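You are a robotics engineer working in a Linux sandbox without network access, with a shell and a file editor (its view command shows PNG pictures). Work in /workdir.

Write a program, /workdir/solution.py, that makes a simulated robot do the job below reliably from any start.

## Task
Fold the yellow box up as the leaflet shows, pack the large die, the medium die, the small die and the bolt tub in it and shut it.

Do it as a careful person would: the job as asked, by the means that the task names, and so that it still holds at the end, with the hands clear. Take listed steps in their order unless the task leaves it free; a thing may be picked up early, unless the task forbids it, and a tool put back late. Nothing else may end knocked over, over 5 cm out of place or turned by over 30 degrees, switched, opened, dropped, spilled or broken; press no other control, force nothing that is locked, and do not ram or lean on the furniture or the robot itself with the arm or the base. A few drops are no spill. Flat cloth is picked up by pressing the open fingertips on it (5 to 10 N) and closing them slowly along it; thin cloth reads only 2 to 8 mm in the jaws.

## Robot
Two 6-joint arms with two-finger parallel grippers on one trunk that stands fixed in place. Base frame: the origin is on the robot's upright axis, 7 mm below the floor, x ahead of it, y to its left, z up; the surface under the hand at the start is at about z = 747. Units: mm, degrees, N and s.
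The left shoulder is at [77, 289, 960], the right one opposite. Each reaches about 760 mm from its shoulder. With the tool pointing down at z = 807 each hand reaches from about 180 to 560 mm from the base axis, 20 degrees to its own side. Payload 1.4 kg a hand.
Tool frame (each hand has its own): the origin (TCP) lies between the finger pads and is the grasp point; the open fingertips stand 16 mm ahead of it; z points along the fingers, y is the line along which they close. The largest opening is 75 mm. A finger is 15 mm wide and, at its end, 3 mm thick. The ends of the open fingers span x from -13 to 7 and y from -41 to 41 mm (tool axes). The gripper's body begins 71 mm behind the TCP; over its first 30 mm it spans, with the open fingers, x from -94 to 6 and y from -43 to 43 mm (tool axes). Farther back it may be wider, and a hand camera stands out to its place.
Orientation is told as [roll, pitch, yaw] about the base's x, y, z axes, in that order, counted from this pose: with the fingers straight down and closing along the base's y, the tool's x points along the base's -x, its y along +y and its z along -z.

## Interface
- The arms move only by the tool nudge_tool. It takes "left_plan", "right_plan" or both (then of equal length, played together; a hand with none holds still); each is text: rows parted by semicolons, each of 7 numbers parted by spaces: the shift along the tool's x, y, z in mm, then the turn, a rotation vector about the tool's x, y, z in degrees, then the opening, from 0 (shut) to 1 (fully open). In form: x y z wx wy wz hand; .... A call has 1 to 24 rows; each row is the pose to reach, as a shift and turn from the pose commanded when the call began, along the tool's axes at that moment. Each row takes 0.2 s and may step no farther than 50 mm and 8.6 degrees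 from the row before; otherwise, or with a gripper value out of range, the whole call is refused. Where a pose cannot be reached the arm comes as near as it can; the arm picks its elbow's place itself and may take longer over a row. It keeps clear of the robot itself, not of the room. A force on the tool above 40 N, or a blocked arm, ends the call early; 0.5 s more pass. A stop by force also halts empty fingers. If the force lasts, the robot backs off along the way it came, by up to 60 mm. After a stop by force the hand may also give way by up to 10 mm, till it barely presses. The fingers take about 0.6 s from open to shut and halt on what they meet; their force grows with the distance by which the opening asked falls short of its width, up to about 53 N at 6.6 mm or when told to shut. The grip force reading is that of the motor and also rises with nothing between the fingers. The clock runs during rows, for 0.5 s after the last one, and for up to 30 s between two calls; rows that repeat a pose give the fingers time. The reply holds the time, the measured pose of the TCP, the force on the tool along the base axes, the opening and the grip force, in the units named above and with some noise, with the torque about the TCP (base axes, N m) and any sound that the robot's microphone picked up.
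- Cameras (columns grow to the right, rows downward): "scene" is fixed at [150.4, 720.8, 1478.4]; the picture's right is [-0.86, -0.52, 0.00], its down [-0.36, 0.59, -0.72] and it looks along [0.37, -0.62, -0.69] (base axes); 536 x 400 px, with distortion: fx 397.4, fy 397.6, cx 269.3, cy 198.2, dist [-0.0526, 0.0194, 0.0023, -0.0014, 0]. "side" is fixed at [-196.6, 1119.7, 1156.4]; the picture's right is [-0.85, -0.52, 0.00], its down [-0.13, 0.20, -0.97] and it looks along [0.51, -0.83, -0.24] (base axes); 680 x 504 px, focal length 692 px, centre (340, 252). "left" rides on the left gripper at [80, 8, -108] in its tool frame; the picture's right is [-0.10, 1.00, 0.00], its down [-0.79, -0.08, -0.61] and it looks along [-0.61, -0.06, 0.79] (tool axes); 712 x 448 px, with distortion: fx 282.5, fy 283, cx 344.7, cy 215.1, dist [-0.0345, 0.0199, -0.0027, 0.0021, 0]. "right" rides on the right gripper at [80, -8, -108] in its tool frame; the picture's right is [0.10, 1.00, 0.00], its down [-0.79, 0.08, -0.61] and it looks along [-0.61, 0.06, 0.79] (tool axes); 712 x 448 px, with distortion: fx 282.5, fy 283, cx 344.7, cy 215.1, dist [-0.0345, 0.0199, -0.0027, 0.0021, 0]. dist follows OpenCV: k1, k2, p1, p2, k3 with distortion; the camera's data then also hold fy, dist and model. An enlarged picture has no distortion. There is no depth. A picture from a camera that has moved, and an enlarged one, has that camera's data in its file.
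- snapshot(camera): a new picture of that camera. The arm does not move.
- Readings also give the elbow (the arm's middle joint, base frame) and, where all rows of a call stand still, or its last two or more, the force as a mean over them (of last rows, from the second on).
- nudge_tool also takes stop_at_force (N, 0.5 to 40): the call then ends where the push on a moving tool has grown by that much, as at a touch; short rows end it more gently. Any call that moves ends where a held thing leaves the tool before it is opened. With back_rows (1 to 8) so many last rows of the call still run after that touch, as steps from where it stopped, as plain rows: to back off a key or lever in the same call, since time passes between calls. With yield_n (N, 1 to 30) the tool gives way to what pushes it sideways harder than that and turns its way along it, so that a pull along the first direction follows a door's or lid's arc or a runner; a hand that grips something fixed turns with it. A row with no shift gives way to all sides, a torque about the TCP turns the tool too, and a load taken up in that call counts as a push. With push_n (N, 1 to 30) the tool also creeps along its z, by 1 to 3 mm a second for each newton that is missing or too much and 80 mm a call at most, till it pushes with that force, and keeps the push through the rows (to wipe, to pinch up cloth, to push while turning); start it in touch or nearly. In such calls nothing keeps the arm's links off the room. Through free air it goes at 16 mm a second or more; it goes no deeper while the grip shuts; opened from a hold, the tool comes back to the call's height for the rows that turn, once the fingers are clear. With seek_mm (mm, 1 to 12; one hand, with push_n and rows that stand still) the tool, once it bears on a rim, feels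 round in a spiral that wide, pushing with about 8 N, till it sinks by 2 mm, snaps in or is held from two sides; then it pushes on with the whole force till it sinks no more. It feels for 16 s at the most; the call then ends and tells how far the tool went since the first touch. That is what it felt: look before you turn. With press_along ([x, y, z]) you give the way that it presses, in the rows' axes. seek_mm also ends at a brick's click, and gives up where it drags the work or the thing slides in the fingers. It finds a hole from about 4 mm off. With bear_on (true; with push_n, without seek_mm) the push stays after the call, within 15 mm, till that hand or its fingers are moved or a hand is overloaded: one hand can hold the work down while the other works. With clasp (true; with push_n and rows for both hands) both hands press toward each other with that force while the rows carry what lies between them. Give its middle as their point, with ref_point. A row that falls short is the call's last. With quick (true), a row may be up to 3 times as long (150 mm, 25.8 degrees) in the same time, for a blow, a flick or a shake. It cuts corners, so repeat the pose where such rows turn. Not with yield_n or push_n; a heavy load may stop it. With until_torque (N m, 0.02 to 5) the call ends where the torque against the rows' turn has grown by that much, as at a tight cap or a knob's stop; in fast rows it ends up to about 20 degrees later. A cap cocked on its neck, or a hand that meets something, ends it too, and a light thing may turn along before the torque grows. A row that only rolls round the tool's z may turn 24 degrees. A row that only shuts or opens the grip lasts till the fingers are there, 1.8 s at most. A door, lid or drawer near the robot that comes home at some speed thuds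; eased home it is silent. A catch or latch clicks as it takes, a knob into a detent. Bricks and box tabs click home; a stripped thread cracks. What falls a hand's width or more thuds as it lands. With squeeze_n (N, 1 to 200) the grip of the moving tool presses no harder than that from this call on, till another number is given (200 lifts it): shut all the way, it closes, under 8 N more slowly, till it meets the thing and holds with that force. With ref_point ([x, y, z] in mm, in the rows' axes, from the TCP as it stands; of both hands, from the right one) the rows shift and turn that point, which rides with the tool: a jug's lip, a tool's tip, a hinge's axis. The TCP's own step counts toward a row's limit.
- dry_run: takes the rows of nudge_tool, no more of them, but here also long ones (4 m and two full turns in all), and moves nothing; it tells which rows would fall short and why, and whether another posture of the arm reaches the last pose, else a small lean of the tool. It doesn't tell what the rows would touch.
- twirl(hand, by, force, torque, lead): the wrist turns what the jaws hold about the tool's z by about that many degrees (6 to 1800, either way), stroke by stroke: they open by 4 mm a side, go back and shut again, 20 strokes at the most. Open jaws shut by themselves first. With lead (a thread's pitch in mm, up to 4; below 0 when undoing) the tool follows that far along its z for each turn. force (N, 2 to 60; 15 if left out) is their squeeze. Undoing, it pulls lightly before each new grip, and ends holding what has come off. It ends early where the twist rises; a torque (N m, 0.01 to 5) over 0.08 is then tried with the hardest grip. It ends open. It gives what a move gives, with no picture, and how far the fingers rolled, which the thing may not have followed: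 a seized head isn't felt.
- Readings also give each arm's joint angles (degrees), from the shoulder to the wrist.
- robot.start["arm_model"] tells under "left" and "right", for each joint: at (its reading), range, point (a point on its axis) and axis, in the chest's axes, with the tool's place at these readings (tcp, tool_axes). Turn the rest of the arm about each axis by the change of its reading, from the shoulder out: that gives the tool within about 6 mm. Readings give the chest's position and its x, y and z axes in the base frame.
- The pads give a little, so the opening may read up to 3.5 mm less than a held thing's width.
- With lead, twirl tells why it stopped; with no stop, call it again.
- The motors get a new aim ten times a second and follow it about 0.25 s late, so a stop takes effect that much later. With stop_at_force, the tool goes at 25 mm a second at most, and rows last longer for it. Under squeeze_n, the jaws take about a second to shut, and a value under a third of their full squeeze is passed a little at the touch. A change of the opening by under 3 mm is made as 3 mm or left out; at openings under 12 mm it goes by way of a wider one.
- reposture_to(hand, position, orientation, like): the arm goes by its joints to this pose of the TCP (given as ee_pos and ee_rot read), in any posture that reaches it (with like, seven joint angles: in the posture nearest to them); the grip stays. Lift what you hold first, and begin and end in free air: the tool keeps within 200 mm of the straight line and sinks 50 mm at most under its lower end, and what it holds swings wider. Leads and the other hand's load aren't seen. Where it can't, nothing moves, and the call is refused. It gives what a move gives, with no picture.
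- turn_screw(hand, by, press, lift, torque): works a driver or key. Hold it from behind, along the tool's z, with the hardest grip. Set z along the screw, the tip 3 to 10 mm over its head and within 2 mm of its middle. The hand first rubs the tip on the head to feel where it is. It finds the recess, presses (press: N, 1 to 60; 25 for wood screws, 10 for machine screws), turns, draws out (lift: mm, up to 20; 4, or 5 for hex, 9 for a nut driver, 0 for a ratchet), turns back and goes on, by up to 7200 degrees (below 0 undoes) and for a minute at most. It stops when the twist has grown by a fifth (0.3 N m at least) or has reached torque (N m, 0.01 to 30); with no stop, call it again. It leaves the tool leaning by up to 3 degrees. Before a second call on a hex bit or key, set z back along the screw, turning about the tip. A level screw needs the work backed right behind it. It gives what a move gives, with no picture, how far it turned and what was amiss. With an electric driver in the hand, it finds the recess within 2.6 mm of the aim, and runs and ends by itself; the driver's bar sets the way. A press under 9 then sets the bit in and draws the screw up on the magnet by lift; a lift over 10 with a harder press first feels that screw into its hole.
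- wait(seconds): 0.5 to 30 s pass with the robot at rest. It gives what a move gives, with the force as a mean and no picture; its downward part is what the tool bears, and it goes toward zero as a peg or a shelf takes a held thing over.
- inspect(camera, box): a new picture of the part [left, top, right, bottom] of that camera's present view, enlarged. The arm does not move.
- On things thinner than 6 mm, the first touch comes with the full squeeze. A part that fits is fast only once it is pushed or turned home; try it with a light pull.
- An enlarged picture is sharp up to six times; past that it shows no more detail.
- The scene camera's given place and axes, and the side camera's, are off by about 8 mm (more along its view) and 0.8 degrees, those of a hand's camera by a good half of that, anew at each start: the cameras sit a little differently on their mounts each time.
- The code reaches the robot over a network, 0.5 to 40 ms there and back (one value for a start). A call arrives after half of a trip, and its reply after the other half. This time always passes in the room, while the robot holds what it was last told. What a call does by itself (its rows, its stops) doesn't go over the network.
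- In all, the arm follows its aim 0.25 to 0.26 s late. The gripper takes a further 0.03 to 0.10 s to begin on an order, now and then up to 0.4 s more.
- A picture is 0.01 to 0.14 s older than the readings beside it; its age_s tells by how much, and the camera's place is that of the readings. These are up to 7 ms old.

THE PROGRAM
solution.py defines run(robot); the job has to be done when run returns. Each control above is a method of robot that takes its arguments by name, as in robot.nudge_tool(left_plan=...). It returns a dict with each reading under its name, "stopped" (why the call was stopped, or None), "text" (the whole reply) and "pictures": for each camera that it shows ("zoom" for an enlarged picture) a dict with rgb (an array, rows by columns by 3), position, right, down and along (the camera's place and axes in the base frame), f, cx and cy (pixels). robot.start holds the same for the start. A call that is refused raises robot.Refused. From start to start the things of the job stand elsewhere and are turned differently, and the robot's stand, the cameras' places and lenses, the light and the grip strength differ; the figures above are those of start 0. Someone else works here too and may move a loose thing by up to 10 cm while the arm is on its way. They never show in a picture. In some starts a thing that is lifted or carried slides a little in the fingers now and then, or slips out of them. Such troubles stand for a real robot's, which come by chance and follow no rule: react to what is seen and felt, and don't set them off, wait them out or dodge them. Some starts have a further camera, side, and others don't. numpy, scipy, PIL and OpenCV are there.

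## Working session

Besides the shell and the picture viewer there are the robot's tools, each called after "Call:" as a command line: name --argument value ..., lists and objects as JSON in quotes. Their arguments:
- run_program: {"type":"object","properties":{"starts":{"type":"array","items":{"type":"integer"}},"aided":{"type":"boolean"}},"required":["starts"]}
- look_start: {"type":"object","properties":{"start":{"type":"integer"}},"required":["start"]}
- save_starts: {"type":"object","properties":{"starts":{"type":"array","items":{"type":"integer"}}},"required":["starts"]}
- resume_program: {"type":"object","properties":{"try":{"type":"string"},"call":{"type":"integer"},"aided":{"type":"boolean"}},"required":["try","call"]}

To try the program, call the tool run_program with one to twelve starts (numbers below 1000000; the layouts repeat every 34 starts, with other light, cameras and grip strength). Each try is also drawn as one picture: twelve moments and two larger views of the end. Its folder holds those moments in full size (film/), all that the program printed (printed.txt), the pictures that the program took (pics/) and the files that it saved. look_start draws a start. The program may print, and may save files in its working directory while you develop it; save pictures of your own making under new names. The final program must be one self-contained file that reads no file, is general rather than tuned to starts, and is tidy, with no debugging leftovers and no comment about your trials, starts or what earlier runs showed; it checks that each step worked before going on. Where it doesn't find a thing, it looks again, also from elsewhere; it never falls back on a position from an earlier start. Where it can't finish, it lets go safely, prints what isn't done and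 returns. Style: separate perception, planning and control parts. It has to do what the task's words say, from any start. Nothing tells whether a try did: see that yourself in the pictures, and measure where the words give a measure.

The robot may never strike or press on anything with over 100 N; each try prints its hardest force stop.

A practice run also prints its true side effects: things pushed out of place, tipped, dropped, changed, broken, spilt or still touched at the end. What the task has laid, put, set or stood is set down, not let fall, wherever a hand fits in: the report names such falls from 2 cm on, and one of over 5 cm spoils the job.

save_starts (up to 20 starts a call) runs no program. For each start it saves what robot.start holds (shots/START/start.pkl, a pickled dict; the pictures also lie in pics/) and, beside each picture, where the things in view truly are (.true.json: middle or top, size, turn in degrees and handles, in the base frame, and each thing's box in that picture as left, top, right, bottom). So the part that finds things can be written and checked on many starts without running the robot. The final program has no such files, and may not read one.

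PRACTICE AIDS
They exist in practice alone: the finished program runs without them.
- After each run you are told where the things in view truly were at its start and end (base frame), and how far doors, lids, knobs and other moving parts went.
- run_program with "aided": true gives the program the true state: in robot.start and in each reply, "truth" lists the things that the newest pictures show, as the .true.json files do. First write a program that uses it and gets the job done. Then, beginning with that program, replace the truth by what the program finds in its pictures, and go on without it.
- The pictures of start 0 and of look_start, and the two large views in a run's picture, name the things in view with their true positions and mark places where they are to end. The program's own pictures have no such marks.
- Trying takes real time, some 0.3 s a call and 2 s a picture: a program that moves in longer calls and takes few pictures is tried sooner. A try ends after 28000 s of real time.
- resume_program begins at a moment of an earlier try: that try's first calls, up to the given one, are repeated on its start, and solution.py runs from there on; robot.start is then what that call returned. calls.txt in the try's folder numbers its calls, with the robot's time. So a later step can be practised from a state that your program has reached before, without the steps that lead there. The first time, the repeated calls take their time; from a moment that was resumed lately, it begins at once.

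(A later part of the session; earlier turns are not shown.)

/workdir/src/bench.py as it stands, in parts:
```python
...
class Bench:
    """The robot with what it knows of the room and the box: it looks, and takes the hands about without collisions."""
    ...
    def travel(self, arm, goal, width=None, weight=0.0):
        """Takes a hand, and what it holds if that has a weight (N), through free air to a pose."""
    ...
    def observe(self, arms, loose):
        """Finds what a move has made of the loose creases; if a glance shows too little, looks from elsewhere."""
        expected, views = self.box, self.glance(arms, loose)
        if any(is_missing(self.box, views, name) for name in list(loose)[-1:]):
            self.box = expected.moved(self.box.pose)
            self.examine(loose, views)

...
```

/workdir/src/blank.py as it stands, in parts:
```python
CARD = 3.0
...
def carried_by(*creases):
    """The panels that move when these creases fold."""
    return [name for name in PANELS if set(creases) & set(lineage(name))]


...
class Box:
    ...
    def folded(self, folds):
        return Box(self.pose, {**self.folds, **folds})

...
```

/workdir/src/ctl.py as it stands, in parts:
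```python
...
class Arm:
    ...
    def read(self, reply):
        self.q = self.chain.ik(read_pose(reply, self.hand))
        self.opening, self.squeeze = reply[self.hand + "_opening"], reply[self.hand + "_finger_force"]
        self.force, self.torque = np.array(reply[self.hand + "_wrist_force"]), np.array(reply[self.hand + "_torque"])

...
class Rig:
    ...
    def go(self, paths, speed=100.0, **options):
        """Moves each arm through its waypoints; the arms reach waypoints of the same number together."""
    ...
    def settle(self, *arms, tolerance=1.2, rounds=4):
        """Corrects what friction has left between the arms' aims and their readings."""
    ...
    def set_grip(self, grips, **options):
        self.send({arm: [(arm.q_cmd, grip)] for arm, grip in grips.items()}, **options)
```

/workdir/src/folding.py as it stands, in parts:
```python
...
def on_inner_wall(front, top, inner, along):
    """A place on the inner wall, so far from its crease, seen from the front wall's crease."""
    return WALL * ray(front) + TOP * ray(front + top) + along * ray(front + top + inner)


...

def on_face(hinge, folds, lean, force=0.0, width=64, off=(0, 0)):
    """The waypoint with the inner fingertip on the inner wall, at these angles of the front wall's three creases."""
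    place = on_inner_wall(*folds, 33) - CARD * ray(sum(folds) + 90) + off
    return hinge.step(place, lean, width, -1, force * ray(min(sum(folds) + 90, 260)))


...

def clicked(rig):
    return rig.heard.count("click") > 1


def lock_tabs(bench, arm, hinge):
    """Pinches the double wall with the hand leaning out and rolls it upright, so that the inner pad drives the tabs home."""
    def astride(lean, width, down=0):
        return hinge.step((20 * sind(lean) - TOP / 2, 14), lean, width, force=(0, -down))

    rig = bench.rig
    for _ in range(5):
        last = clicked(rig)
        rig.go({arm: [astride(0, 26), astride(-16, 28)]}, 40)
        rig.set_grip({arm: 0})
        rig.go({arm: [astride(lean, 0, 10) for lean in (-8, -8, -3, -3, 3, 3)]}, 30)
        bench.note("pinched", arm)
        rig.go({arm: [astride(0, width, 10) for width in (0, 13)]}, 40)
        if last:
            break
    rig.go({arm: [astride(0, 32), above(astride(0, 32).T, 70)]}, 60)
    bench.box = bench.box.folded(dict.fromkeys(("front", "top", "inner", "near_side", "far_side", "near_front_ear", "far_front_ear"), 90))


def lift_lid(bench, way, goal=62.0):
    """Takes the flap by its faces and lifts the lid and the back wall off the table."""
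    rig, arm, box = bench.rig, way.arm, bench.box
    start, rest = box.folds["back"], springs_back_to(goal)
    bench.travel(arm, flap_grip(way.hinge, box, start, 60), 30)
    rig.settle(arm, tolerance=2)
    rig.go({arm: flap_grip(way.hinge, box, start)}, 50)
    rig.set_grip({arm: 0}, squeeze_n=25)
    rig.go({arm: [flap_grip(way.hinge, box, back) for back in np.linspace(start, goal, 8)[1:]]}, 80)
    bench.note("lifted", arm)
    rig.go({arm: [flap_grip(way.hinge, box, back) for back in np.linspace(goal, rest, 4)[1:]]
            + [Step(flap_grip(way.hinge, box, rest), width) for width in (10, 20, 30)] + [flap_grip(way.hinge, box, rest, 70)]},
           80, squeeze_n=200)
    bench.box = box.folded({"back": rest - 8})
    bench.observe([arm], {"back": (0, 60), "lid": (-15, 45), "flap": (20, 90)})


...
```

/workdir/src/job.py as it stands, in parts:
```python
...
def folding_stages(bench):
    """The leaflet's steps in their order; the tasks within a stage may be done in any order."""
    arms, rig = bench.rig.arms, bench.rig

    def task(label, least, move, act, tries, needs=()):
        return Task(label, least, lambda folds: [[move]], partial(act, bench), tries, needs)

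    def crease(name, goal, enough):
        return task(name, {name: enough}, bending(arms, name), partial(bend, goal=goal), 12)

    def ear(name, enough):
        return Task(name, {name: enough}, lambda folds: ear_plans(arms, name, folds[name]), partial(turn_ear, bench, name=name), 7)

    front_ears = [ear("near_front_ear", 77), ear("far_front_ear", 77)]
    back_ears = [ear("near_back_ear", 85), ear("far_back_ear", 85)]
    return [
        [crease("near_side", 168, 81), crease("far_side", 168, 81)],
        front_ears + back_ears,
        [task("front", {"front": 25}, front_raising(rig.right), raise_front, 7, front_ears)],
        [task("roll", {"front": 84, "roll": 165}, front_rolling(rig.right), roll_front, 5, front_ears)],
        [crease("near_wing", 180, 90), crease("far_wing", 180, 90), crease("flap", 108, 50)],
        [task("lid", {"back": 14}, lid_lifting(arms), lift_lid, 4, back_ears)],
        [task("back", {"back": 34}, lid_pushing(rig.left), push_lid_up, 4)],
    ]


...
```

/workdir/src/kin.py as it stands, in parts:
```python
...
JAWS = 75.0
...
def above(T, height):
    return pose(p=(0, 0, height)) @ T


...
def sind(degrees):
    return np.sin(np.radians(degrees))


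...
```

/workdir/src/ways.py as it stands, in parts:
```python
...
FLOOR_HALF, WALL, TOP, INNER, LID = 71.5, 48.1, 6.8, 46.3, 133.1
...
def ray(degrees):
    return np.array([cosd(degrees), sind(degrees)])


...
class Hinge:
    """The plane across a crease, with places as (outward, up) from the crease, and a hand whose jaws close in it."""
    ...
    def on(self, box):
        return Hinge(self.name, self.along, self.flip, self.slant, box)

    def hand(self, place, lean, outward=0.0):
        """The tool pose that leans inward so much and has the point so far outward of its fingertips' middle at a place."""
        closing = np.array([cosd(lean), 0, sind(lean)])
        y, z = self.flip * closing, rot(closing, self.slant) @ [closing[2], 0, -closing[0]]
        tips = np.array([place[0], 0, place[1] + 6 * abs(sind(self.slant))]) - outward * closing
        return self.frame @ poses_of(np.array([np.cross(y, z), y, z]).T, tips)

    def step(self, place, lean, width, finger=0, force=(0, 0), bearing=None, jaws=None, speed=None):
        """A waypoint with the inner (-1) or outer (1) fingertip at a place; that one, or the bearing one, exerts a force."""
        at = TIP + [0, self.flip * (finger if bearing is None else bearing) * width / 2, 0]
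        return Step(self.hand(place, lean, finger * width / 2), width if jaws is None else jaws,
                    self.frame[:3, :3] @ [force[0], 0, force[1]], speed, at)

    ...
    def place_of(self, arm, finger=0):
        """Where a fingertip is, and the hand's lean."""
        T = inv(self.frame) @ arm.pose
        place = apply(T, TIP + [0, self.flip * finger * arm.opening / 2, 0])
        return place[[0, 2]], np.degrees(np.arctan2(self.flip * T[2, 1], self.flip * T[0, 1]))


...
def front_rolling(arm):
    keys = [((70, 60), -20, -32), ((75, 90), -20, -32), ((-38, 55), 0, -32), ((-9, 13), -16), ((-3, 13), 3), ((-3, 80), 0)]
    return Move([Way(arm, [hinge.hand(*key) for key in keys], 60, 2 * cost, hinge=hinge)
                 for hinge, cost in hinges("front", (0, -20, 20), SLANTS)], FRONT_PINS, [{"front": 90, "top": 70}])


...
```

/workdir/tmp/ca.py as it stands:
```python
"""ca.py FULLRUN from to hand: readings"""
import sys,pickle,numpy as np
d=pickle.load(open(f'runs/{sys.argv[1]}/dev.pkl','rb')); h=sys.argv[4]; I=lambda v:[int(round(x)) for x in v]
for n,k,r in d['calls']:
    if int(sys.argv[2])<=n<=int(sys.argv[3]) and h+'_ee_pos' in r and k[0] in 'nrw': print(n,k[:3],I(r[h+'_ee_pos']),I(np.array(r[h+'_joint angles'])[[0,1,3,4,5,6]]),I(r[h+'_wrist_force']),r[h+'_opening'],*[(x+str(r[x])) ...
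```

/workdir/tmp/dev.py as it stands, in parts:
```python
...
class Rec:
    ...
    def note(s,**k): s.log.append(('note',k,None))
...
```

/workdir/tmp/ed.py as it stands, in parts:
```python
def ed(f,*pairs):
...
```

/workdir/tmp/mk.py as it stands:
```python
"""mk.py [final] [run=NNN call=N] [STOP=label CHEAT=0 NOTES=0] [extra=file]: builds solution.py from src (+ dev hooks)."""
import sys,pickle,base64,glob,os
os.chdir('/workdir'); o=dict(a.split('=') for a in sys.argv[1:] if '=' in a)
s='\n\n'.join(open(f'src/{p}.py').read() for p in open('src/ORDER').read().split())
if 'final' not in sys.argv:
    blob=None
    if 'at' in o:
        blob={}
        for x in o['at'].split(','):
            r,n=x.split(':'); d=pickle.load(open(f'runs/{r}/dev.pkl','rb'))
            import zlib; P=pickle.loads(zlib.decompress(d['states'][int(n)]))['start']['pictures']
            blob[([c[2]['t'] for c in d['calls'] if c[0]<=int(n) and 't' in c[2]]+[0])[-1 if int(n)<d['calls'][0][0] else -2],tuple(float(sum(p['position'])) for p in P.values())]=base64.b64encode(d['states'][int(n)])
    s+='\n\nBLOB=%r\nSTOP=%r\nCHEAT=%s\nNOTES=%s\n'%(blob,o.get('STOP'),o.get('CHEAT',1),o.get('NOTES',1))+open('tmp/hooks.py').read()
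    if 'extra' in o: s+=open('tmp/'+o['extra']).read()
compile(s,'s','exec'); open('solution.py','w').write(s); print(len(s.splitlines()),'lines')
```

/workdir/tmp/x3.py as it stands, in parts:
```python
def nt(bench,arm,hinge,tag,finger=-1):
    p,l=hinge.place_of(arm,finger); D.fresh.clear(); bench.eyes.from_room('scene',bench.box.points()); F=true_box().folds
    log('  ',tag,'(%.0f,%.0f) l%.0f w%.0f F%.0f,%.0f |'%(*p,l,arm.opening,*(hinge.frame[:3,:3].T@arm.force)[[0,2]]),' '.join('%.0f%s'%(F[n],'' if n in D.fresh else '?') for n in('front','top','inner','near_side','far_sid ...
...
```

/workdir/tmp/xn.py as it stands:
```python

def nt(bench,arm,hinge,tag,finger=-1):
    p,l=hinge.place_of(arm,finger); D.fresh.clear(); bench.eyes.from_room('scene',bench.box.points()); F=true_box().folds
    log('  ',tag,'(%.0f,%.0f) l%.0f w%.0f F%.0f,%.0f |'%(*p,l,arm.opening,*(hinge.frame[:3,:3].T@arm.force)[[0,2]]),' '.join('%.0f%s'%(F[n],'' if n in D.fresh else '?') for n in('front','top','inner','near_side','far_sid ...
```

```bash
cd /workdir && cat tmp/ed.py; cat > tmp/e.py <<'EOF'
exec(open('tmp/ed.py').read())
ed('folding', ('def on_face(','def clicked('), '''def on_face(hinge, folds, along, lean, width, force=(0, 0), off=(0, 0)):
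    """The waypoint with the inner fingertip on the inner wall, at these angles of the front wall's three creases."""
    return hinge.step(on_inner_wall(*folds, along) - CARD * ray(sum(folds) + 90) + off, lean, width, -1, force)


def lay_over(bench, arm, hinge, start):
    """One fingertip pushes the front wall upright and its inner wall on over the ears.

    It presses near the crease, so that the wall's top folds first, and draws outward, so that the wall does not jam the ears."""
    along, lean = (np.interp(sum(start[1:]), [35, 55], ends) for ends in ([21, 30], [-25, -15]))
    rig, clear, width = bench.rig, 18 * ray(sum(start) - 90), along + 17
    bench.travel(arm, on_face(hinge, start, along, lean, width, off=clear + [14, 36]).T, width)
    rig.go({arm: on_face(hinge, start, along, lean, width, off=clear)}, 70)
    rig.settle(arm, tolerance=2)
    rising = zip(np.linspace(start, np.maximum(start + [0, 4, 2], (88, 30, 4)), 6), np.linspace(lean, -15, 6), np.linspace(0, 4, 6))
    rig.go({arm: [on_face(hinge, folds, along, lean, width, push * ray(sum(folds) + 90)) for folds, lean, push in rising]}, 45)
    rig.go({arm: [on_face(hinge, (90, top, max(8, start[2])), along, -15, width, force)
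                  for top, force in ((48, (-3, -9)), (62, (1, -12)), (78, (2, -15)), (90, (4, -19)), (90, (4, -19))) if top > start[1] + 8]}, 35)


def lay_over_again(bench, arm, hinge, start):
    """Where the inner wall is bent over already, the outer finger stands the front wall up before the inner one presses."""
    def behind(front, width=JAWS, push=0.0):
        return hinge.step(38 * ray(front) + CARD / 2 * ray(front - 90), -22, width, 1, push * ray(front + 90))

    rig, outside = bench.rig, hinge.hand(WALL * ray(start[0]) + [9, -10], -22, JAWS / 2)
    bench.travel(arm, above(outside, 50), JAWS)
    rig.settle(arm, tolerance=2)
    rig.go({arm: [outside] + [behind(front, push=push) for front, push in np.linspace((start[0], 0), (90, 7), 4)]}, 45)
    if hinge.place_of(arm, 1)[0][1] < WALL:
        rig.go({arm: [behind(90, 42, 7), on_face(hinge, (90, 92, 45), 33, 0, 38, (-2, -9))]}, 30)


def roll_front(bench, way):
    """Rolls the inner wall down over the ears and locks its tabs in the floor."""
    rig, arm, hinge = bench.rig, way.arm, way.hinge.on(bench.box)
    start = np.array([bench.box.folds[name] for name in ("front", "top", "inner")])
    rig.heard = ""
    (lay_over if sum(start[1:]) < 75 else lay_over_again)(bench, arm, hinge, start)
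    bench.note("rolling", arm)
    if (hinge.place_of(arm, -1)[0] < (0, 32)).all():
        lock_tabs(bench, arm, hinge)
    else:
        rig.go({arm: [arm.pose, hinge.step((0, 80), -10, 50), hinge.step((40, 115), 0, 50)]}, 50)
    bench.observe([arm], {} if clicked(rig) else {"front": (0, 92), "top": (0, 185)})


''', ('def lock_tabs(','def lift_lid('), '''def lock_tabs(bench, arm, hinge):
    """Pinches the double wall with the hand leaning out and rolls it upright, so that the inner pad drives the tabs home."""
    def astride(lean, width, down=0):
        return hinge.step((20 * sind(lean) - TOP / 2, 16), lean, width, force=(0, -down))

    rig = bench.rig
    rig.go({arm: astride(-10, 28)}, 30)
    for _ in range(9):
        last = clicked(rig)
        rig.go({arm: astride(-16, 28)}, 40)
        rig.set_grip({arm: 0})
        rig.go({arm: [astride(lean, 0, 10) for lean in (-8, -8, -3, -3, 3, 3)]}, 30)
        bench.note("pinched", arm)
        missed = arm.opening < 2 * CARD
        rig.go({arm: [astride(0, 0, 3), astride(0, 13, 3), astride(0, 26)]}, 40)
        if last or missed:
            break
    rig.go({arm: [astride(0, 32), above(astride(0, 32).T, 70)]}, 60)
    if not missed:
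        bench.box = bench.box.folded(dict.fromkeys(carried_by("front") + ["near_side", "far_side", "near_front_ear", "far_front_ear"], 90))


''')
ed('ways', "keys = [((70, 60), -20, -32), ((75, 90), -20, -32), ((-38, 55), 0, -32), ((-9, 13), -16), ((-3, 13), 3), ((-3, 80), 0)]",
 "keys = [((72, 42), -25, -19), ((86, 78), -25, -19), ((-30, 55), -15, -19), ((-9, 14), -16), ((-3, 14), 3), ((-3, 80), 0)]",
 "[hinge.hand(*key) for key in keys], 60, 2 * cost, hinge=hinge)", "[hinge.hand(*key) for key in keys], 50, 2 * cost, hinge=hinge)")
ed('job', "roll_front, 5, front_ears", "roll_front, 7, front_ears")
EOF
python tmp/e.py
cat tmp/xn.py > tmp/x3.py; cat >> tmp/x3.py <<'EOF'
Bench.note=lambda s,tag,arm: nt(s,arm,Hinge('front',0,-1,0,s.box),tag,-(tag=='rolling'))
EOF
python tmp/mk.py at=119_start26:448 CHEAT=0 STOP=flap extra=x3.py; python tmp/ca.py 119_start26 66 73 left | cut -c1-170; sed -n '6,14p' runs/119_start26/dev.txt | cut -c1-150
```

```text
def ed(f,*pairs):
    p=f if '/' in f else f'/workdir/src/{f}.py'; s=open(p).read()
    for a,b in zip(pairs[::2],pairs[1::2]):
        if isinstance(a,tuple):
            i=s.index(a[0]); j=s.index(a[1],i) if a[1] else len(s); s=s[:i]+b+s[j:]
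        else:
            assert s.count(a)==1,(f,a,s.count(a)); s=s.replace(a,b)
    open(p,'w').write(s)
2480 lines
66 nud [512, 224, 762] [4, 56, 73, 56, 91, 102] [0, 0, 24] 74.5 
67 nud [511, 224, 762] [4, 55, 75, 54, 91, 102] [0, 1, 23] 74.5 
68 nud [511, 224, 761] [4, 54, 76, 53, 91, 102] [0, 0, 23] 74.7 
69 nud [511, 224, 761] [4, 54, 78, 52, 91, 102] [0, 1, 23] 74.7 
70 nud [510, 224, 761] [4, 53, 78, 51, 91, 102] [5, 0, 23] 74.7 
71 nud [507, 224, 761] [4, 53, 79, 51, 90, 102] [3, 0, 23] 62.9 
72 nud [499, 222, 780] [6, 32, 119, 2, 95, 103] [-2, 1, 5] 55.7 stopped in row 18 (left hand): the force on the tool passed 
73 nud [506, 222, 786] [6, 32, 119, 2, 95, 103] [4, 1, 1] 71.4 
   find#60 5 ['l2', 'm2', 'b2']
   find#62 6 ['s5', 'l2', 'm2', 'b2']
survey #62 t=100 wall 97 14 rms [0.8 0.7 1.3 0.2 0.3 0.2] ['scene', 'side'] [401.3 166.7 748.7] 4
#62 t=100/98 far_side l (40, -1, 0) 
   [72]  stopped in row 18 (left hand): the force on the tool passed its limit 
PRINT #72 Trying again: stopped in row 18 (left hand): the force on the tool passed its limit at 40 N (the readings are from after the stop); the comm
  see#86 (401,167,4)  agree 0.97/1334
  examined#86 fs=11
   find#88 2 ['l2', 'm2', 's3', 'b2']
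```

Call:
resume_program --try "119_start26" --call 448 --aided true

```text
start 26: the program ran to its end; ended at 1036 s after 76 calls; force stops 1, the hardest at 40 N; side effects: none; picture: runs/125_start26/film.png
truly, at the start (base frame, mm): yellow box middle [409.0, 171.0, 751.0], turned 5.0 degrees; large die middle [427.0, -46.0, 766.0], turned 68.0 degrees; yellow box inside top [409.0, 173.0, 752.0], turned 5.0 degrees; medium die middle [373.0, -154.0, 764.0], turned 149.0 degrees; small die middle [546.0, -152.0, 763.0], turned -156.0 degrees; bolt tub middle [293.0, -68.0, 765.0], turned -179.0 degrees; yellow box left front ear middle [306.0, 65.0, 751.0], turned to -0.0 degrees (shut 90.0, open 0.0); yellow box left side middle [298.0, 162.0, 751.0], turned to 0.0 degrees (shut 90.0, open 0.0); yellow box inner wall middle [421.0, 22.0, 751.0], turned to 0.0 degrees (shut 90.0, open 0.0); yellow box front wall middle [417.0, 76.0, 751.0], turned to -0.0 degrees (shut 90.0, open 0.0); yellow box wall top middle [419.0, 48.0, 751.0], turned to -0.0 degrees (shut 90.0, open 0.0); yellow box left back ear middle [291.0, 257.0, 751.0], turned to 0.0 degrees (shut 90.0, open 0.0); yellow box back wall middle [401.0, 267.0, 751.0], turned to -0.0 degrees (shut 90.0, open 0.0); yellow box right front ear middle [527.0, 83.0, 751.0], turned to -0.0 degrees (shut 90.0, open 0.0); yellow box left lid wing middle [293.0, 352.0, 751.0], turned to 0.0 degrees (shut 90.0, open 0.0); yellow box right side middle [519.0, 180.0, 751.0], turned to 0.0 degrees (shut 90.0, open 0.0)
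truly, at the end (base frame, mm): yellow box middle [401.0, 133.0, 751.0], turned -7.0 degrees; large die middle [427.0, -46.0, 766.0], turned 68.0 degrees; yellow box inside top [401.0, 135.0, 752.0], turned -7.0 degrees; medium die middle [373.0, -154.0, 764.0], turned 149.0 degrees; small die middle [546.0, -152.0, 763.0], turned -156.0 degrees; bolt tub middle [293.0, -68.0, 765.0], turned -179.0 degrees; yellow box wall top middle [392.0, 65.0, 799.0], turned to 89.6 degrees (shut 90.0, open 0.0); yellow box inner wall middle [392.0, 69.0, 775.0], turned to 89.5 degrees (shut 90.0, open 0.0); yellow box left back ear middle [350.0, 208.0, 775.0], turned to 90.3 degrees (shut 90.0, open 0.0); yellow box front wall middle [391.0, 62.0, 775.0], turned to 89.4 degrees (shut 90.0, open 0.0); yellow box back wall middle [413.0, 228.0, 751.0], turned to 0.0 degrees (shut 90.0, open 0.0); yellow box left front ear middle [335.0, 73.0, 775.0], turned to 89.6 degrees (shut 90.0, open 0.0); yellow box right front ear middle [449.0, 58.0, 775.0], turned to 89.6 degrees (shut 90.0, open 0.0); yellow box right back ear middle [468.0, 192.0, 775.0], turned to 91.7 degrees (shut 90.0, open 0.0); yellow box left side middle [314.0, 144.0, 775.0], turned to 89.4 degrees (shut 90.0, open 0.0); yellow box right side middle [487.0, 122.0, 775.0], turned to 89.4 degrees (shut 90.0, open 0.0)
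truly, parts that move: yellow box left front ear turns from 90 (shut) to 0 (open) degrees: -0 at the start, -19.4 to 162.3 on the way, 89.6 at the end; yellow box left side turns from 90 (shut) to 0 (open) degrees: 0 at the start, 0 to 144.3 on the way, 89.4 at the end; yellow box inner wall turns from 90 (shut) to 0 (open) degrees: 0 at the start, -0.5 to 106.6 on the way, 89.5 at the end; yellow box front wall turns from 90 (shut) to 0 (open) degrees: -0 at the start, -7.3 to 93.5 on the way, 89.4 at the end; yellow box wall top turns from 90 (shut) to 0 (open) degrees: -0 at the start, -0.6 to 97.3 on the way, 89.6 at the end; yellow box left back ear turns from 90 (shut) to 0 (open) degrees: 0 at the start, -19.4 to 164.4 on the way, 90.3 at the end; yellow box back wall turns from 90 (shut) to 0 (open) degrees: -0 at the start, -1.5 to 2 on the way, 0 at the end; yellow box right front ear turns from 90 (shut) to 0 (open) degrees: -0 at the start, -23.4 to 158.7 on the way, 89.6 at the end
```

```bash
cd /workdir && cut -c1-170 runs/125*/dev.txt | tail -n +2 | head -40
```

```text
#450 t=902/767 far_front_ear l (1, 0, 164.0) pin [ -55. -152.] tilt 40
  see#457 (384,121,0)  agree 0.90/332
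  see#469 (392,132,-7) ffe=89 agree 0.94/528 moved 13/8
#470 t=945/813 roll r (0, -1, 10) pin [ 0. 42.] tilt 20
  see#477 (392,131,-7)  agree 0.96/298
   rolling (-15,43) l-13 w39 F-1,26 | 94 65 10 81 81 116 116
  see#486 (392,131,-7) front=48 roll=43 agree 0.81/414 TRUE top=33 inner=1 SEEN top=28 inner=15
#487 t=972/844 roll r (0, -1, 10) pin [ 0. 42.] tilt 20
  see#496 (392,131,-7)  agree 0.84/356 TRUE top=33 SEEN top=27
   rolling (-16,4) l-11 w41 F-6,11 | 89 97 61 91 92 90 90
   pinched (-1,12) l3 w9 F8,10 | 90 74 107 88 88 90 90
   [512] click, click 
   pinched (0,5) l3 w9 F8,8 | 90 87 93 89 89 90 90
   pinched (1,5) l4 w9 F10,7 | 90 92 89 89 89 90 90
  see#523 (393,128,-8)  agree 0.98/464
END #524 t=1036 wall 929
```

```bash
cd /workdir && cat src/items.py src/plan.py src/packing.py
```

```text
ITEM_PROFILES = {"large die": ((23, 0), (23, 11), (20.7, 33)), "medium die": ((19.5, 0), (19.5, 10), (17.2, 30)),
                 "small die": ((17, 0), (17, 10), (14.7, 28)), "bolt tub": ((19, 0), (20, 24), (20, 31))}
BORES = {"large die": 16.4, "medium die": 12.9, "small die": 10.3}
ITEM_SEEN = 0.5


class Item:
    """A round thing to pack: rings of (radius, height) give its shape, and its place is the middle of its foot."""

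    def __init__(self, name):
        self.name, self.profile, self.place = name, np.array(ITEM_PROFILES[name], float), None
        self.radius, self.height = self.profile.max(0)
        self.lidded, self.ring = name not in BORES, BORES.get(name, 17.0)
        self.weight, self.fetched = 0.5 if self.lidded else self.radius ** 2 * self.height / 8000, False

    def outline(self, places, eye):
        """Points round its outline at each of these places, as seen from the eye, and their outward normals."""
        sight = unit(places + [0, 0, self.height / 2] - eye)[:, None]
        side, turns = unit(np.cross(sight, [0, 0, 1])), np.arange(9, 360, 18)[:, None]
        normals = side * cosd(turns) + np.cross(side, sight) * sind(turns)
        level = normals * [1, 1, 0]
        rings = self.profile[(np.stack([np.linalg.norm(level, axis=-1), normals[..., 2]], -1) @ self.profile.T).argmax(-1)]
        return places[:, None] + unit(level) * rings[..., :1] + [0, 0, 1] * rings[..., 1:], normals


def glow(colours):
    """How warm and bright colours are: the table and the card have more of it than the things to pack."""
    logs = np.log(colours + 10)
    return (logs[..., 0] - logs[..., 2]) / 0.3 + logs.mean(-1) / 0.5


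def item_scores(item, places, views, box, slack):
    """For each place: how much (up to 1) the views look like the item within slack (mm) of it, and how sharp its outline is."""
    sums, weights = np.zeros((2, len(places))), np.full(len(places), 1.0)
    frames = np.array(list(box.panels.values()))
    for view in views:
        eye, near = view.pose[:3, 3], view.sees(places + [0, 0, item.height])
        points, normals = item.outline(places[near], eye)
        grain = np.maximum(np.linalg.norm(places[near] - eye, axis=1) / view.f[0], 0.6)[:, None]
        inside, inner, outer, outside = (sample(view.smooth, view.project(points + normals * step[..., None]))
                                         for step in (-slack - grain, -0.8 * grain, 0.8 * grain, slack + grain))
        tops, outward = places[near, None] + [0, 0, item.height], unit(normals * [1, 1, 0])
        rim, middle = (sample(view.smooth, view.project(tops + outward * (item.ring + s * (0.6 + 0.6 * grain[..., None])))) for s in (1, -1))
        bore = np.log((rim + 10) / (middle + 10)).mean(-1) * (not item.lidded)
        blue = (middle[..., 2] > 1.35 * middle[..., 0] + 25).mean(1, keepdims=True)
        if item.lidded:
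            likeness = np.tanh(np.linalg.norm(outside - inside, axis=-1) / 40) * np.minimum(2 * blue, 1)
        else:
            likeness = 0.75 * np.tanh(glow(outside) - glow(inside)) + 0.25 * np.tanh(5 * bore)
            likeness *= (1 - blue) * (yellowness(inside) < 35) * (inside.min(-1) < 150)
        sharpness = np.tanh(np.linalg.norm(np.log((outer + 10) / (inner + 10)), axis=-1)) + 2 * np.tanh(bore)
        uncovered = card_met(frames, eye, (points - slack * normals).reshape(-1, 3)).min(1).reshape(-1, points.shape[1]) > -3
        shown = view.sees(points + slack * normals) & uncovered
        sums[:, near] += (np.array([likeness, sharpness]) * shown / grain).sum(-1)
        weights[near] += ((0.2 + 0.8 * shown) * shown.any(1, keepdims=True) / grain).sum(1)
    return sums / weights


def square(reach, step):
    return np.array(list(product(np.arange(-reach, reach + 0.1, step), np.arange(-reach, reach + 0.1, step), [0])))


def pinpoint(item, near, views, box):
    """The place near a guess at which the views show the item best, with its likeness and sharpness there."""
    for offsets, weights in ((square(12, 3), (1, 0.5)), (square(3, 1), (0.3, 1)), (square(1, 0.5), (0.3, 1))):
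        scores = item_scores(item, near + offsets, views, box, 2.5)
        best = (weights @ scores).argmax()
        near = near + offsets[best]
    return near, *scores[:, best]


def find_items(items, places, views, box):
    """Looks for the items among these places, and tells those of a kind apart by size; gives the places of those found."""
    found = {}
    for kind in filter(None, ([item for item in items if item.lidded == lidded] for lidded in (False, True))):
        scores, fits = item_scores(kind[len(kind) // 2], places, views, box, 4.5)[0], []
        while scores.max(initial=0) > 0.6 * ITEM_SEEN and len(fits) < len(kind) + 3:
            fits.append([pinpoint(item, places[scores.argmax()], views, box) for item in kind])
            scores[np.linalg.norm(places - places[scores.argmax()], axis=1) < 36] = 0
        kept = []
        for fit in sorted(fits, key=lambda fit: -max(likeness for _, likeness, _ in fit)):
            apart = all(np.linalg.norm(fit[0][0] - other[0][0]) > 30 for other in kept)
            if apart and len(kept) < len(kind) and max(likeness for _, likeness, _ in fit) > ITEM_SEEN:
                kept.append(fit)
        sharpness = np.array([[each[2] for each in fit] for fit in kept]).reshape(-1, len(kind))
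        found.update({kind[i]: kept[k][i][0] for k, i in zip(*linear_sum_assignment(-sharpness))})
    return found
def all_attitudes():
    """Tool orientations, upright or tilted up to 40 degrees any way, and their tilts."""
    tilts = [(0, 0)] + list(product((10, 20, 30, 40), range(0, 360, 30)))
    R = [rot([-sind(way), cosd(way), 0], tilt) @ rot("z", heading) @ TOOL_DOWN
         for tilt, way in tilts for heading in range(0, 360, 15)]
    return np.array(R), np.repeat([tilt for tilt, _ in tilts], 24)


ATTITUDES, TILTS = all_attitudes()
JOINT_STEPS = np.array([4.0, 4.5, 4.5, 6.5, 6.5, 7.5])


def shortfall(value, least, scale):
    """A cost that is nil down to the least value wanted and grows steeply below it."""
    return (np.maximum(least - value, 0) / scale) ** 4


def strain(arm, q):
    """Cost of postures near a joint's limit or with the arm stretched out."""
    slack = arm.slack(q)
    return shortfall(slack, 13, 5) + 100 * (slack < 3) + (np.maximum(60 - q[..., 2], 0) / 15) ** 2


def crowding(room, arm, q, opening):
    """Cost of postures near the trunk or the things on the table."""
    balls = arm_balls(arm, q, opening)
    trunk = np.minimum(trunk_clearance(balls), trunk_clearance(arm_balls(arm, q, opening, as_read=True)))
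    return shortfall(trunk, 24, 10) + shortfall(room.clearance(balls), 16, 7)


def raised(arm, T, level):
    """Motor angles with the fingertips raised to a level, and drawn in if the reach asks for it."""
    T = above(T, max(0, level - tip_of(T)[2]))
    inward = unit((arm.chain.points[0] - T[:3, 3]) * [1, 1, 0])
    q = arm.angles(np.array([pose(p=inward * pull) @ T for pull in range(0, 160, 10)]))
    return np.clip(q[(arm.slack(q) > 4).argmax()], arm.chain.low + 2, arm.chain.high - 2)


def route(room, box, arm, other, goal, opening, carried=0.0):
    """Motor angles, row by row, that take a hand through free air to a pose, and by how much (mm) they lack room."""
    end = arm.solve(goal)[0]
    best = (np.inf, None)
    for height, drawn_in in ((0, 0), (75, 0), (110, 0), (160, 0), (110, 90), (160, 170), (240, 0), (240, 120)):
        stops = [arm.q_aim, raised(arm, arm.aim, room.level + height), raised(arm, goal, room.level + height), end]
        if drawn_in:
            middle = arm.pose_at((stops[1] + stops[2]) / 2)
            stops.insert(2, raised(arm, pose(p=(0, arm.side * drawn_in, 0)) @ middle, room.level + height))
        rows = np.vstack([np.linspace(a, b, int(np.ceil(np.max(np.abs(b - a) / JOINT_STEPS) - 0.02)) + 1)[1:]
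                          for a, b in zip(stops, stops[1:])] + [end])
        q = np.vstack([arm.q_aim, rows])
        centres, radii = balls = arm_balls(arm, q, opening)
        gaps = np.array([box.clearance(balls) - carried, room.clearance(balls) - carried, trunk_clearance(balls),
                         (centres[..., 2] - radii).min(1) - room.level,
                         arm_clearance(arm, q, opening, other, other.q_aim, other.opening)])
        wanted = np.minimum([18, 22, 25, 25, 55], gaps[:, [0, -1]].min(1) - 3)
        lack = (wanted - gaps.min(1)).max()
        if lack < best[0]:
            best = (lack, rows)
        if lack <= 0:
            break
    return best[1], best[0]


def in_hand_view(arm, poses, points):
    """For tool poses, how large each point looks to the hand camera: nil where the fingers or the frame hide it."""
    cameras = poses @ arm.mount
    local = (points - cameras[..., None, :3, 3]) @ cameras[..., :3, :3]
    depth = np.maximum(local[..., 2], 1)
    across, down = np.abs(local[..., 0]) / depth, local[..., 1] / depth
    return ((across < 1.15) & (down > -0.7) & (down < np.clip(across - 0.5, 0, 0.6))) * 200 / np.linalg.norm(local, axis=-1)


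def lookouts(room, box, arm, other, points, heights=(80, 130), count=150):
    """Free postures from which the hand camera has the best view of some points, the best first."""
    tips = np.array(list(product(range(240, 600, 40), arm.side * np.arange(-280, 480, 40), room.level + np.array(heights))))
    tips = tips[np.argsort(np.linalg.norm(tips - points.mean(0), axis=1))[:90 * len(heights)]]
    poses = poses_of(ATTITUDES[TILTS <= 30][::5, None], tips).reshape(-1, 4, 4)
    q = arm.angles(poses)
    easy = strain(arm, q) < 0.3
    q = q[easy][np.argsort(-in_hand_view(arm, poses[easy], points).sum(1))[:4 * count]]
    free = (trunk_clearance(arm_balls(arm, q, JAWS)) > 40) & (room.clearance(arm_balls(arm, q, JAWS)) > 35)
    free &= box.clearance(arm_balls(arm, q, JAWS)) > 22
    return q[free & (arm_clearance(arm, q, JAWS, other, other.q_aim, other.opening) > 70)][:count]


def spread_out(postures, count, start):
    """A few postures that differ most from each other, in an order that is quick to go through."""
    picked = [postures[0]]
    while len(picked) < count:
        gaps = np.linalg.norm((postures[:, None] - picked) * [2, 1.5, 1, 1, 1.5, 0.6], axis=-1)
        picked.append(postures[gaps.min(1).argmax()])
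    tour = [start]
    while picked:
        tour.append(picked.pop(int(np.argmin([np.abs((q - tour[-1]) / JOINT_STEPS).max() for q in picked]))))
    return tour[1:]


def resting_pose(room, box, arm, eyes):
    """A pose to the arm's own side in which it hides little of the work from the fixed cameras."""
    tips = np.array(list(product((230, 280, 330, 380), arm.side * np.arange(400, 660, 50), [room.level + 190])))
    attitudes = np.array([rot("z", arm.side * heading) @ TOOL_DOWN for heading in (0, 40, 80)])
    poses = poses_of(attitudes[:, None], tips).reshape(-1, 4, 4)
    q = arm.angles(poses)
    centres, radii = arm_balls(arm, q, JAWS)
    cost = strain(arm, q) + crowding(room, arm, q, JAWS) + np.abs(poses[:, 1, 3]) / 1500
    work = apply(box.pose, list(product((-130, 0, 130), (-300, -150, -70, 70, 150, 280), [20])))
    for eye, weight in zip(eyes, (2, 0.7)):
        aside = np.linalg.norm(np.cross(centres[..., None, :] - eye, unit(work - eye)), axis=-1)
        cost = cost + weight * (aside < radii[:, None]).any(1).mean(1)
    return poses[cost.argmin()]
def take_up(bench, item, places):
    """Finds an item close by, grips it and lifts it. Gives the arm, the place to take it to and the tool pose there."""
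    rig, width = bench.rig, min(2 * item.radius + GRIP_ROOM, JAWS)
    for _ in range(4):
        arm, grip, place, release, _ = best_transfer(bench.room, bench.box, rig.arms, item, places)
        bench.make_way(arm, np.array([grip, release]))
        bench.travel(arm, grip @ APPROACH, width)
        rig.settle(arm, tolerance=3)
        seen_at, likeness, _ = pinpoint(item, item.place, [bench.eyes.from_hand(arm)], bench.box)
        if likeness > ITEM_SEEN and np.linalg.norm(seen_at - item.place) < 10:
            break
        bench.find([item])
    else:
        raise Hindered(f"the {item.name} does not stay in sight")
    grip, item.place = pose(p=seen_at - item.place) @ grip, seen_at
    rig.go({arm: [grip @ APPROACH, grip @ pose(p=(0, 0, -10))]}, 60)
    rig.settle(arm, tolerance=2)
    rig.go({arm: grip}, 40)
    rig.set_grip({arm: 0}, squeeze_n=25 if item.lidded else 45)
    check_hold(arm, item)
    item.place = None
    rig.go({arm: Step(arm.pose_at(raised(arm, grip, bench.room.level + 50)), force=(0, 0, item.weight))}, 80)
    return arm, place, release


def check_hold(arm, item):
    if arm.opening < item.radius:
        raise Hindered(f"the {item.name} is not in the hand")


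def transfer(bench, item, places):
    """Takes an item to the best of some places and sets it down there."""
    rig = bench.rig
    arm, place, release = take_up(bench, item, places)
    bench.travel(arm, above(release, OVER_WALL), weight=item.weight)
    rig.settle(arm, tolerance=2)
    check_hold(arm, item)
    rig.go({arm: [Step(above(release, 8), force=(0, 0, item.weight)), Step(release, force=(0, 0, -3), speed=15)]}, 50)
    check_hold(arm, item)
    width = arm.opening + 12
    rig.go({arm: [Step(release, width)] * 3 + [above(release, OVER_WALL)]}, 70, squeeze_n=200)
    item.place = place
    rig.set_grip({arm: 1})
    item.place, likeness, _ = pinpoint(item, place, [bench.eyes.from_hand(arm)], bench.box)
    if likeness < ITEM_SEEN:
        bench.find([item])


def set_aside(bench, item):
    """Stands an item on a free part of the table that is easy to reach."""
    transfer(bench, item, free_places(bench.room, bench.box, bench.rig.right, item))


def is_packed(box, item):
    return (np.abs(apply(inv(box.pose), item.place)[:2] - [0, 2]) + item.radius < [74, 54]).all()


def pack(bench, item):
    """Puts an item into a free corner of the box; one that stands too far off is first brought nearer."""
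    room, box = bench.room, bench.box
    corners = free_corners(room, box, item)
    if best_transfer(room, box, bench.rig.arms, item, corners)[-1] > 25 and not item.fetched:
        item.fetched = True
        set_aside(bench, item)
    else:
        transfer(bench, item, corners)


def on_flap(hinge, lid, flap, along, push=0.0):
    """The waypoint, seen from the front wall's crease, with shut fingers on the flap of the lowered lid."""
    place = [-2 * FLOOR_HALF, WALL] + LID * ray(90 - lid) + along * ray(90 - lid - flap)
    return hinge.step(place, -40, 0, force=push * ray(-lid - flap))


def shut_lid(bench, lowering, tucking):
    """One hand lowers the lid, the other tucks its flap in behind the front wall, and the first presses it home."""
    rig, upper, lower = bench.rig, lowering.arm, tucking.arm
    bench.make_way(upper, bench.box.pose @ lowering.keys)
    _, lid, along = raise_back_wall(bench, lowering)
    hinge = lowering.hinge.on(bench.box)
    rig.go({upper: [on_lid(hinge, 90, *stage, -35) for stage in np.linspace((lid, along), (66, 95), 6)[1:]]}, 50)
    rig.settle(upper, tolerance=2)
    bench.box = bench.box.folded({"back": 90, "lid": 66, "flap": min(bench.box.folds["flap"], 56)})
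    bench.travel(lower, on_flap(tucking.hinge.on(bench.box), 66, bench.box.folds["flap"] - 28, 65).T, 0)
    bench.glance([lower], {"lid": (50, 75)})
    hinge, front = lowering.hinge.on(bench.box), tucking.hinge.on(bench.box)
    lid, flap = bench.box.folds["lid"], bench.box.folds["flap"]
    rig.go({lower: on_flap(front, lid, flap - 28, 36)})
    rig.settle(lower, tolerance=2)
    rig.go({lower: [on_flap(front, lid, angle, 31, 2) for angle in np.linspace(flap, 113, 5)]}, 30)
    bench.note("tucked", lower)
    rig.go({upper: on_lid(hinge, 90, 80, 95, -35, 1), lower: on_flap(front, 80, 108, 15, 2)}, 20)
    bench.note("lowered", upper)
    rig.go({lower: [front.hand(place, -40) for place in ((8, 64), (60, 100))]}, 50)
    rig.go({upper: [on_lid(hinge, 90, 90, 100, -35, 2), on_lid(hinge, 90, 92, 100, -35, 8)]}, 30)
    bench.note("home", upper)
    rig.go({upper: [on_lid(hinge, 90, angle, 100, -35) for angle in (90, 70, 50, 20)]}, 50)
    bench.box = bench.box.folded({"back": 90, "lid": 89, "flap": 90})
    rig.take(rig.robot.wait(seconds=5))
    bench.observe([lower, upper], {"back": (30, 95), "lid": (10, 95)})
```

```bash
cd /workdir && cat tmp/ov.py | head -20; python tmp/ov.py 300 121_start2:513
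```

```text
"""ov.py width FULLRUN:n[:viewindices] ...: raw views of observations"""
__name__='x'; exec(open('/workdir/tmp/tt.py').read())
W=int(sys.argv[1]); ims=[]
for a in sys.argv[2:]:
    a=a.split(':'); run='/workdir/runs/'+a[0]; records(run); o=[o for o in DEV[run]['obs'] if o.get('n')==int(a[1])][0]; V=views_of(run,o)
    for i in (map(int,a[2]) if len(a)>2 else range(len(V))):
        im=np.clip(V[i].smooth,0,255).astype(np.uint8); s=min(W/im.shape[1],.8*W/im.shape[0]); im=cv2.resize(im,None,fx=s,fy=s,interpolation=cv2.INTER_AREA); cv2.putText(im,a[0][4:]+'#'+a[1],(2,12),0,.45,(255,255,255)); ims.append(im)
grid(ims,1200//W)
```

View /workdir/tmp/m.png

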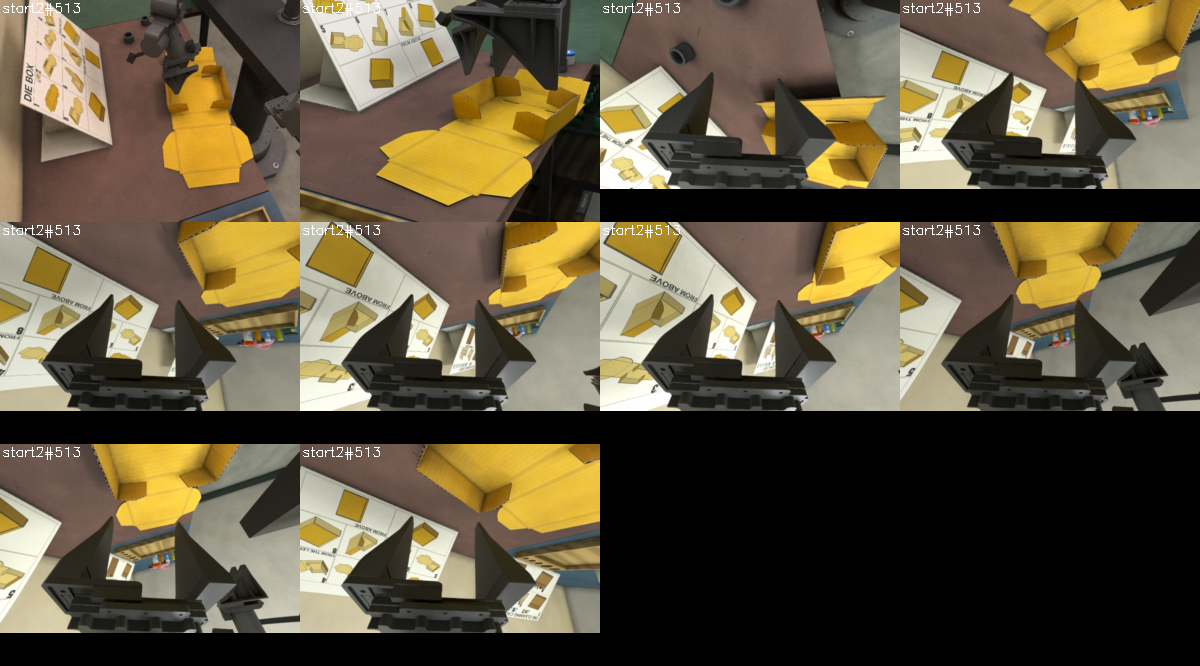

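```bash
cd /workdir && sed -n '1,12p;84,177p' src/track.py; grep -ho "agree 0\.[0-6][0-9]/[0-9]*" runs/11[4-9]*/dev.txt | sort | tr '\n' ' ' | sed 's/agree //g'
```

```text
CARRIES = np.array([[crease in lineage(name) for crease in NAMES] for name in NAMES])
EDGE_CONTRAST, SURPRISE = 20.0, 10.0
FOLD_RANGES = ([{name: (-3, 112)} for name in ("near_side", "far_side")] + [{"front": (-3, 93), "top": (-5, 185)}]
               + [{name: (-30, 118)} for name in NAMES if name.endswith("ear")] + [{"back": (-3, 93), "lid": (-15, 100)}]
               + [{name: (-3, 112)} for name in ("near_wing", "far_wing", "flap")])
SPRUNG_SHAPES = ({"front": 50, "top": 40, "inner": 60}, {"front": 48, "top": 35, "inner": 25},
                 {"back": 58, "lid": 50, "flap": 58}, {"back": 58, "lid": 50, "flap": 0})


def card_met(frames, eye, targets):
    """For rays from the eye through targets, how far (mm) past the target each panel is met; infinite where it isn't."""
    R, p = frames[:, :3, :3], frames[:, None, :3, 3]
            used = edges.found & ((reach < 5) | ~edges.backed)
            rows.append(row[used]), offsets.append(edges.offset[used]), grains.append(edges.grain[used])
        J, offset, grain = np.vstack(rows), np.concatenate(offsets), np.concatenate(grains)
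        step = np.zeros(len(spread))
        for scale in (0.6, 0.3, 0.2, 0.2):
            weight = 1 / (1 + ((offset - J @ step) / (scale * reach + 0.2 * grain)) ** 2) / (2.5 * grain + 0.2 * reach) ** 2
            H = (J.T * weight) @ J + np.diag(spread ** -2.0)
            step = np.linalg.solve(H, (J.T * weight) @ offset - total / spread ** 2)
        total += step
        box = Box(level_pose(*(box.pose[:3, 3] + [*step[:2], 0]), yaw_of(box.pose) + step[2]),
                  {name: box.folds[name] + change for name, change in zip(NAMES[1:], step[3:])})
        for view, change in zip(views, step[count:].reshape(-1, 6)):
            view.pose = pose(nudged(change)[:3, :3] @ view.pose[:3, :3], view.pose[:3, 3] + change[3:])
    return box, dict(zip(NAMES, np.sqrt(np.diag(np.linalg.inv(H)))[2:]))


def agreement(box, views, names=NAMES):
    """The share of the box's outline that the views show where it ought to be, and the number of such points."""
    edges = [Edges(view, box, names, 3.0) for view in views]
    good = np.concatenate([(e.found & (np.abs(e.offset) < 0.7 + 0.6 * e.grain))[~e.backed] for e in edges])
    return good.sum() / max(len(good), 1), good.sum()


def search_place(box, views, span=130.0, turn=45.0):
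    """The place near its last one at which most of the box falls on yellow."""
    body = apply(inv(box.pose), box.points())[::17]
    shifts = np.array(list(product(np.linspace(-span, span, 27), np.linspace(-span, span, 27), [0]))) + box.pose[:3, 3]
    masks = [cv2.GaussianBlur((yellowness(view.smooth) > 45).astype(np.float32), (0, 0), 2) for view in views]
    best = (-np.inf, box)
    for yaw in yaw_of(box.pose) + np.linspace(-turn, turn, 19):
        points = body @ rot("z", yaw).T + shifts[:, None]
        score = sum(np.where(view.sees(points), sample(mask, view.project(points)), 0.75).sum(1) for view, mask in zip(views, masks))
        if score.max() > best[0]:
            best = (score.max(), box.moved(level_pose(*shifts[score.argmax()], yaw)))
    return best[1]


def likeness(box, views, names):
    return sum(Edges(view, box, names, 1.6).score() for view in views)


def search_fold(box, views, name, low, high, apart=()):
    """The box with one crease at the angle that the views bear out best. The front wall's top counts as one with the next."""
    names = [panel for panel in carried_by(name) if panel not in apart]
    angles = np.arange(low, high + 1, 2.5)
    if name == "top":
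        name, shapes = "roll", [{"top": share * angle, "inner": (1 - share) * angle} for angle in angles for share in (0.1, 0.5, 0.75, 0.97)]
    else:
        shapes = [{name: angle} for angle in angles]
    return max(map(box.folded, shapes), key=lambda b: likeness(b, views, names) - 0.05 * abs(b.folds[name] - box.folds[name]))


def search_folds(box, views, loose):
    """The box fitted to the views after a search through the range of each loose crease."""
    for name, (low, high) in loose.items():
        later = [crease for crease in loose if name in lineage(crease)[1:]]
        box = search_fold(box, views, name, low, high, carried_by(*later))
    return fit_box(box, views, (4.5, 3, 2, 1.5), 3, {name: 15 if name in loose else 4 for name in NAMES})[0]


def is_missing(box, views, name):
    """Whether the views lack much of the rim that they ought to show of a panel."""
    shown = np.concatenate([Edges(view, box, ["inner" if name == "top" else name], 1.6).strength for view in views])
    return shown.sum() < max(0.6 * len(shown), 10)


def track_box(box, views, loose):
    """Follows the box from its expected state; loose gives the range of each crease that may be far from that.

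    Where that fits badly, it is also tried sprung open and at other places."""
    steady = [name for name in NAMES if name not in carried_by(*loose)]
    shapes = [box] + [box.folded(shape) for shape in SPRUNG_SHAPES if set(list(shape)[:2]) <= set(loose)]
    fits = []
    for elsewhere, shape in product((False, True), shapes):
        tried = [copy(view) for view in views]
        fit = fit_box(search_place(shape, views) if elsewhere else shape, tried, (14, 9, 6, 4, 2.5), 15, {}, steady)[0]
        if shape is not box:
            fit = fit_box(fit, tried, (14, 9, 6), 3, dict.fromkeys(carried_by(*loose), 8))[0]
        fit = search_folds(fit, tried, loose if shape is box else {})
        fits.append((likeness(fit, tried, NAMES) - SURPRISE * elsewhere, fit, tried))
        if max(agreement(*fit[1:])[0] for fit in fits) > (0.55 if shape is shapes[-1] else 0.8):
            break
    _, fit, tried = max(fits, key=lambda fit: fit[0])
    views[:] = tried
    return fit


def review_folds(box, views):
    """The box with any crease put right that the views clearly show at quite another angle."""
    for ranges in FOLD_RANGES:
        other = search_folds(box, [copy(view) for view in views], ranges)
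        if likeness(other, views, NAMES) > likeness(box, views, NAMES) + SURPRISE and not is_missing(other, views, list(ranges)[-1]):
            box = other
    return box
0.00/0 0.00/0 0.00/0 0.00/0 0.00/0 0.00/0 0.00/0 0.00/0 0.00/0 0.00/0 0.00/0 0.00/0 0.00/0 0.00/0 0.00/0 0.00/0 0.00/0 0.00/0 0.00/0 0.00/0 0.00/0 0.00/0 0.00/0 0.00/0 0.00/0 0.02/10 0.03/41 0.04/5 0.07/22 0.07/56 0.10/78 0.19/97 0.32/469 0.34/184 0.37/174 0.39/442 0.44/399 0.46/170 0.47/523 0.51/255 0.52/186 0.62/303 0.62/320 0.67/353 0.68/293 0.69/370 0.69/424 
```

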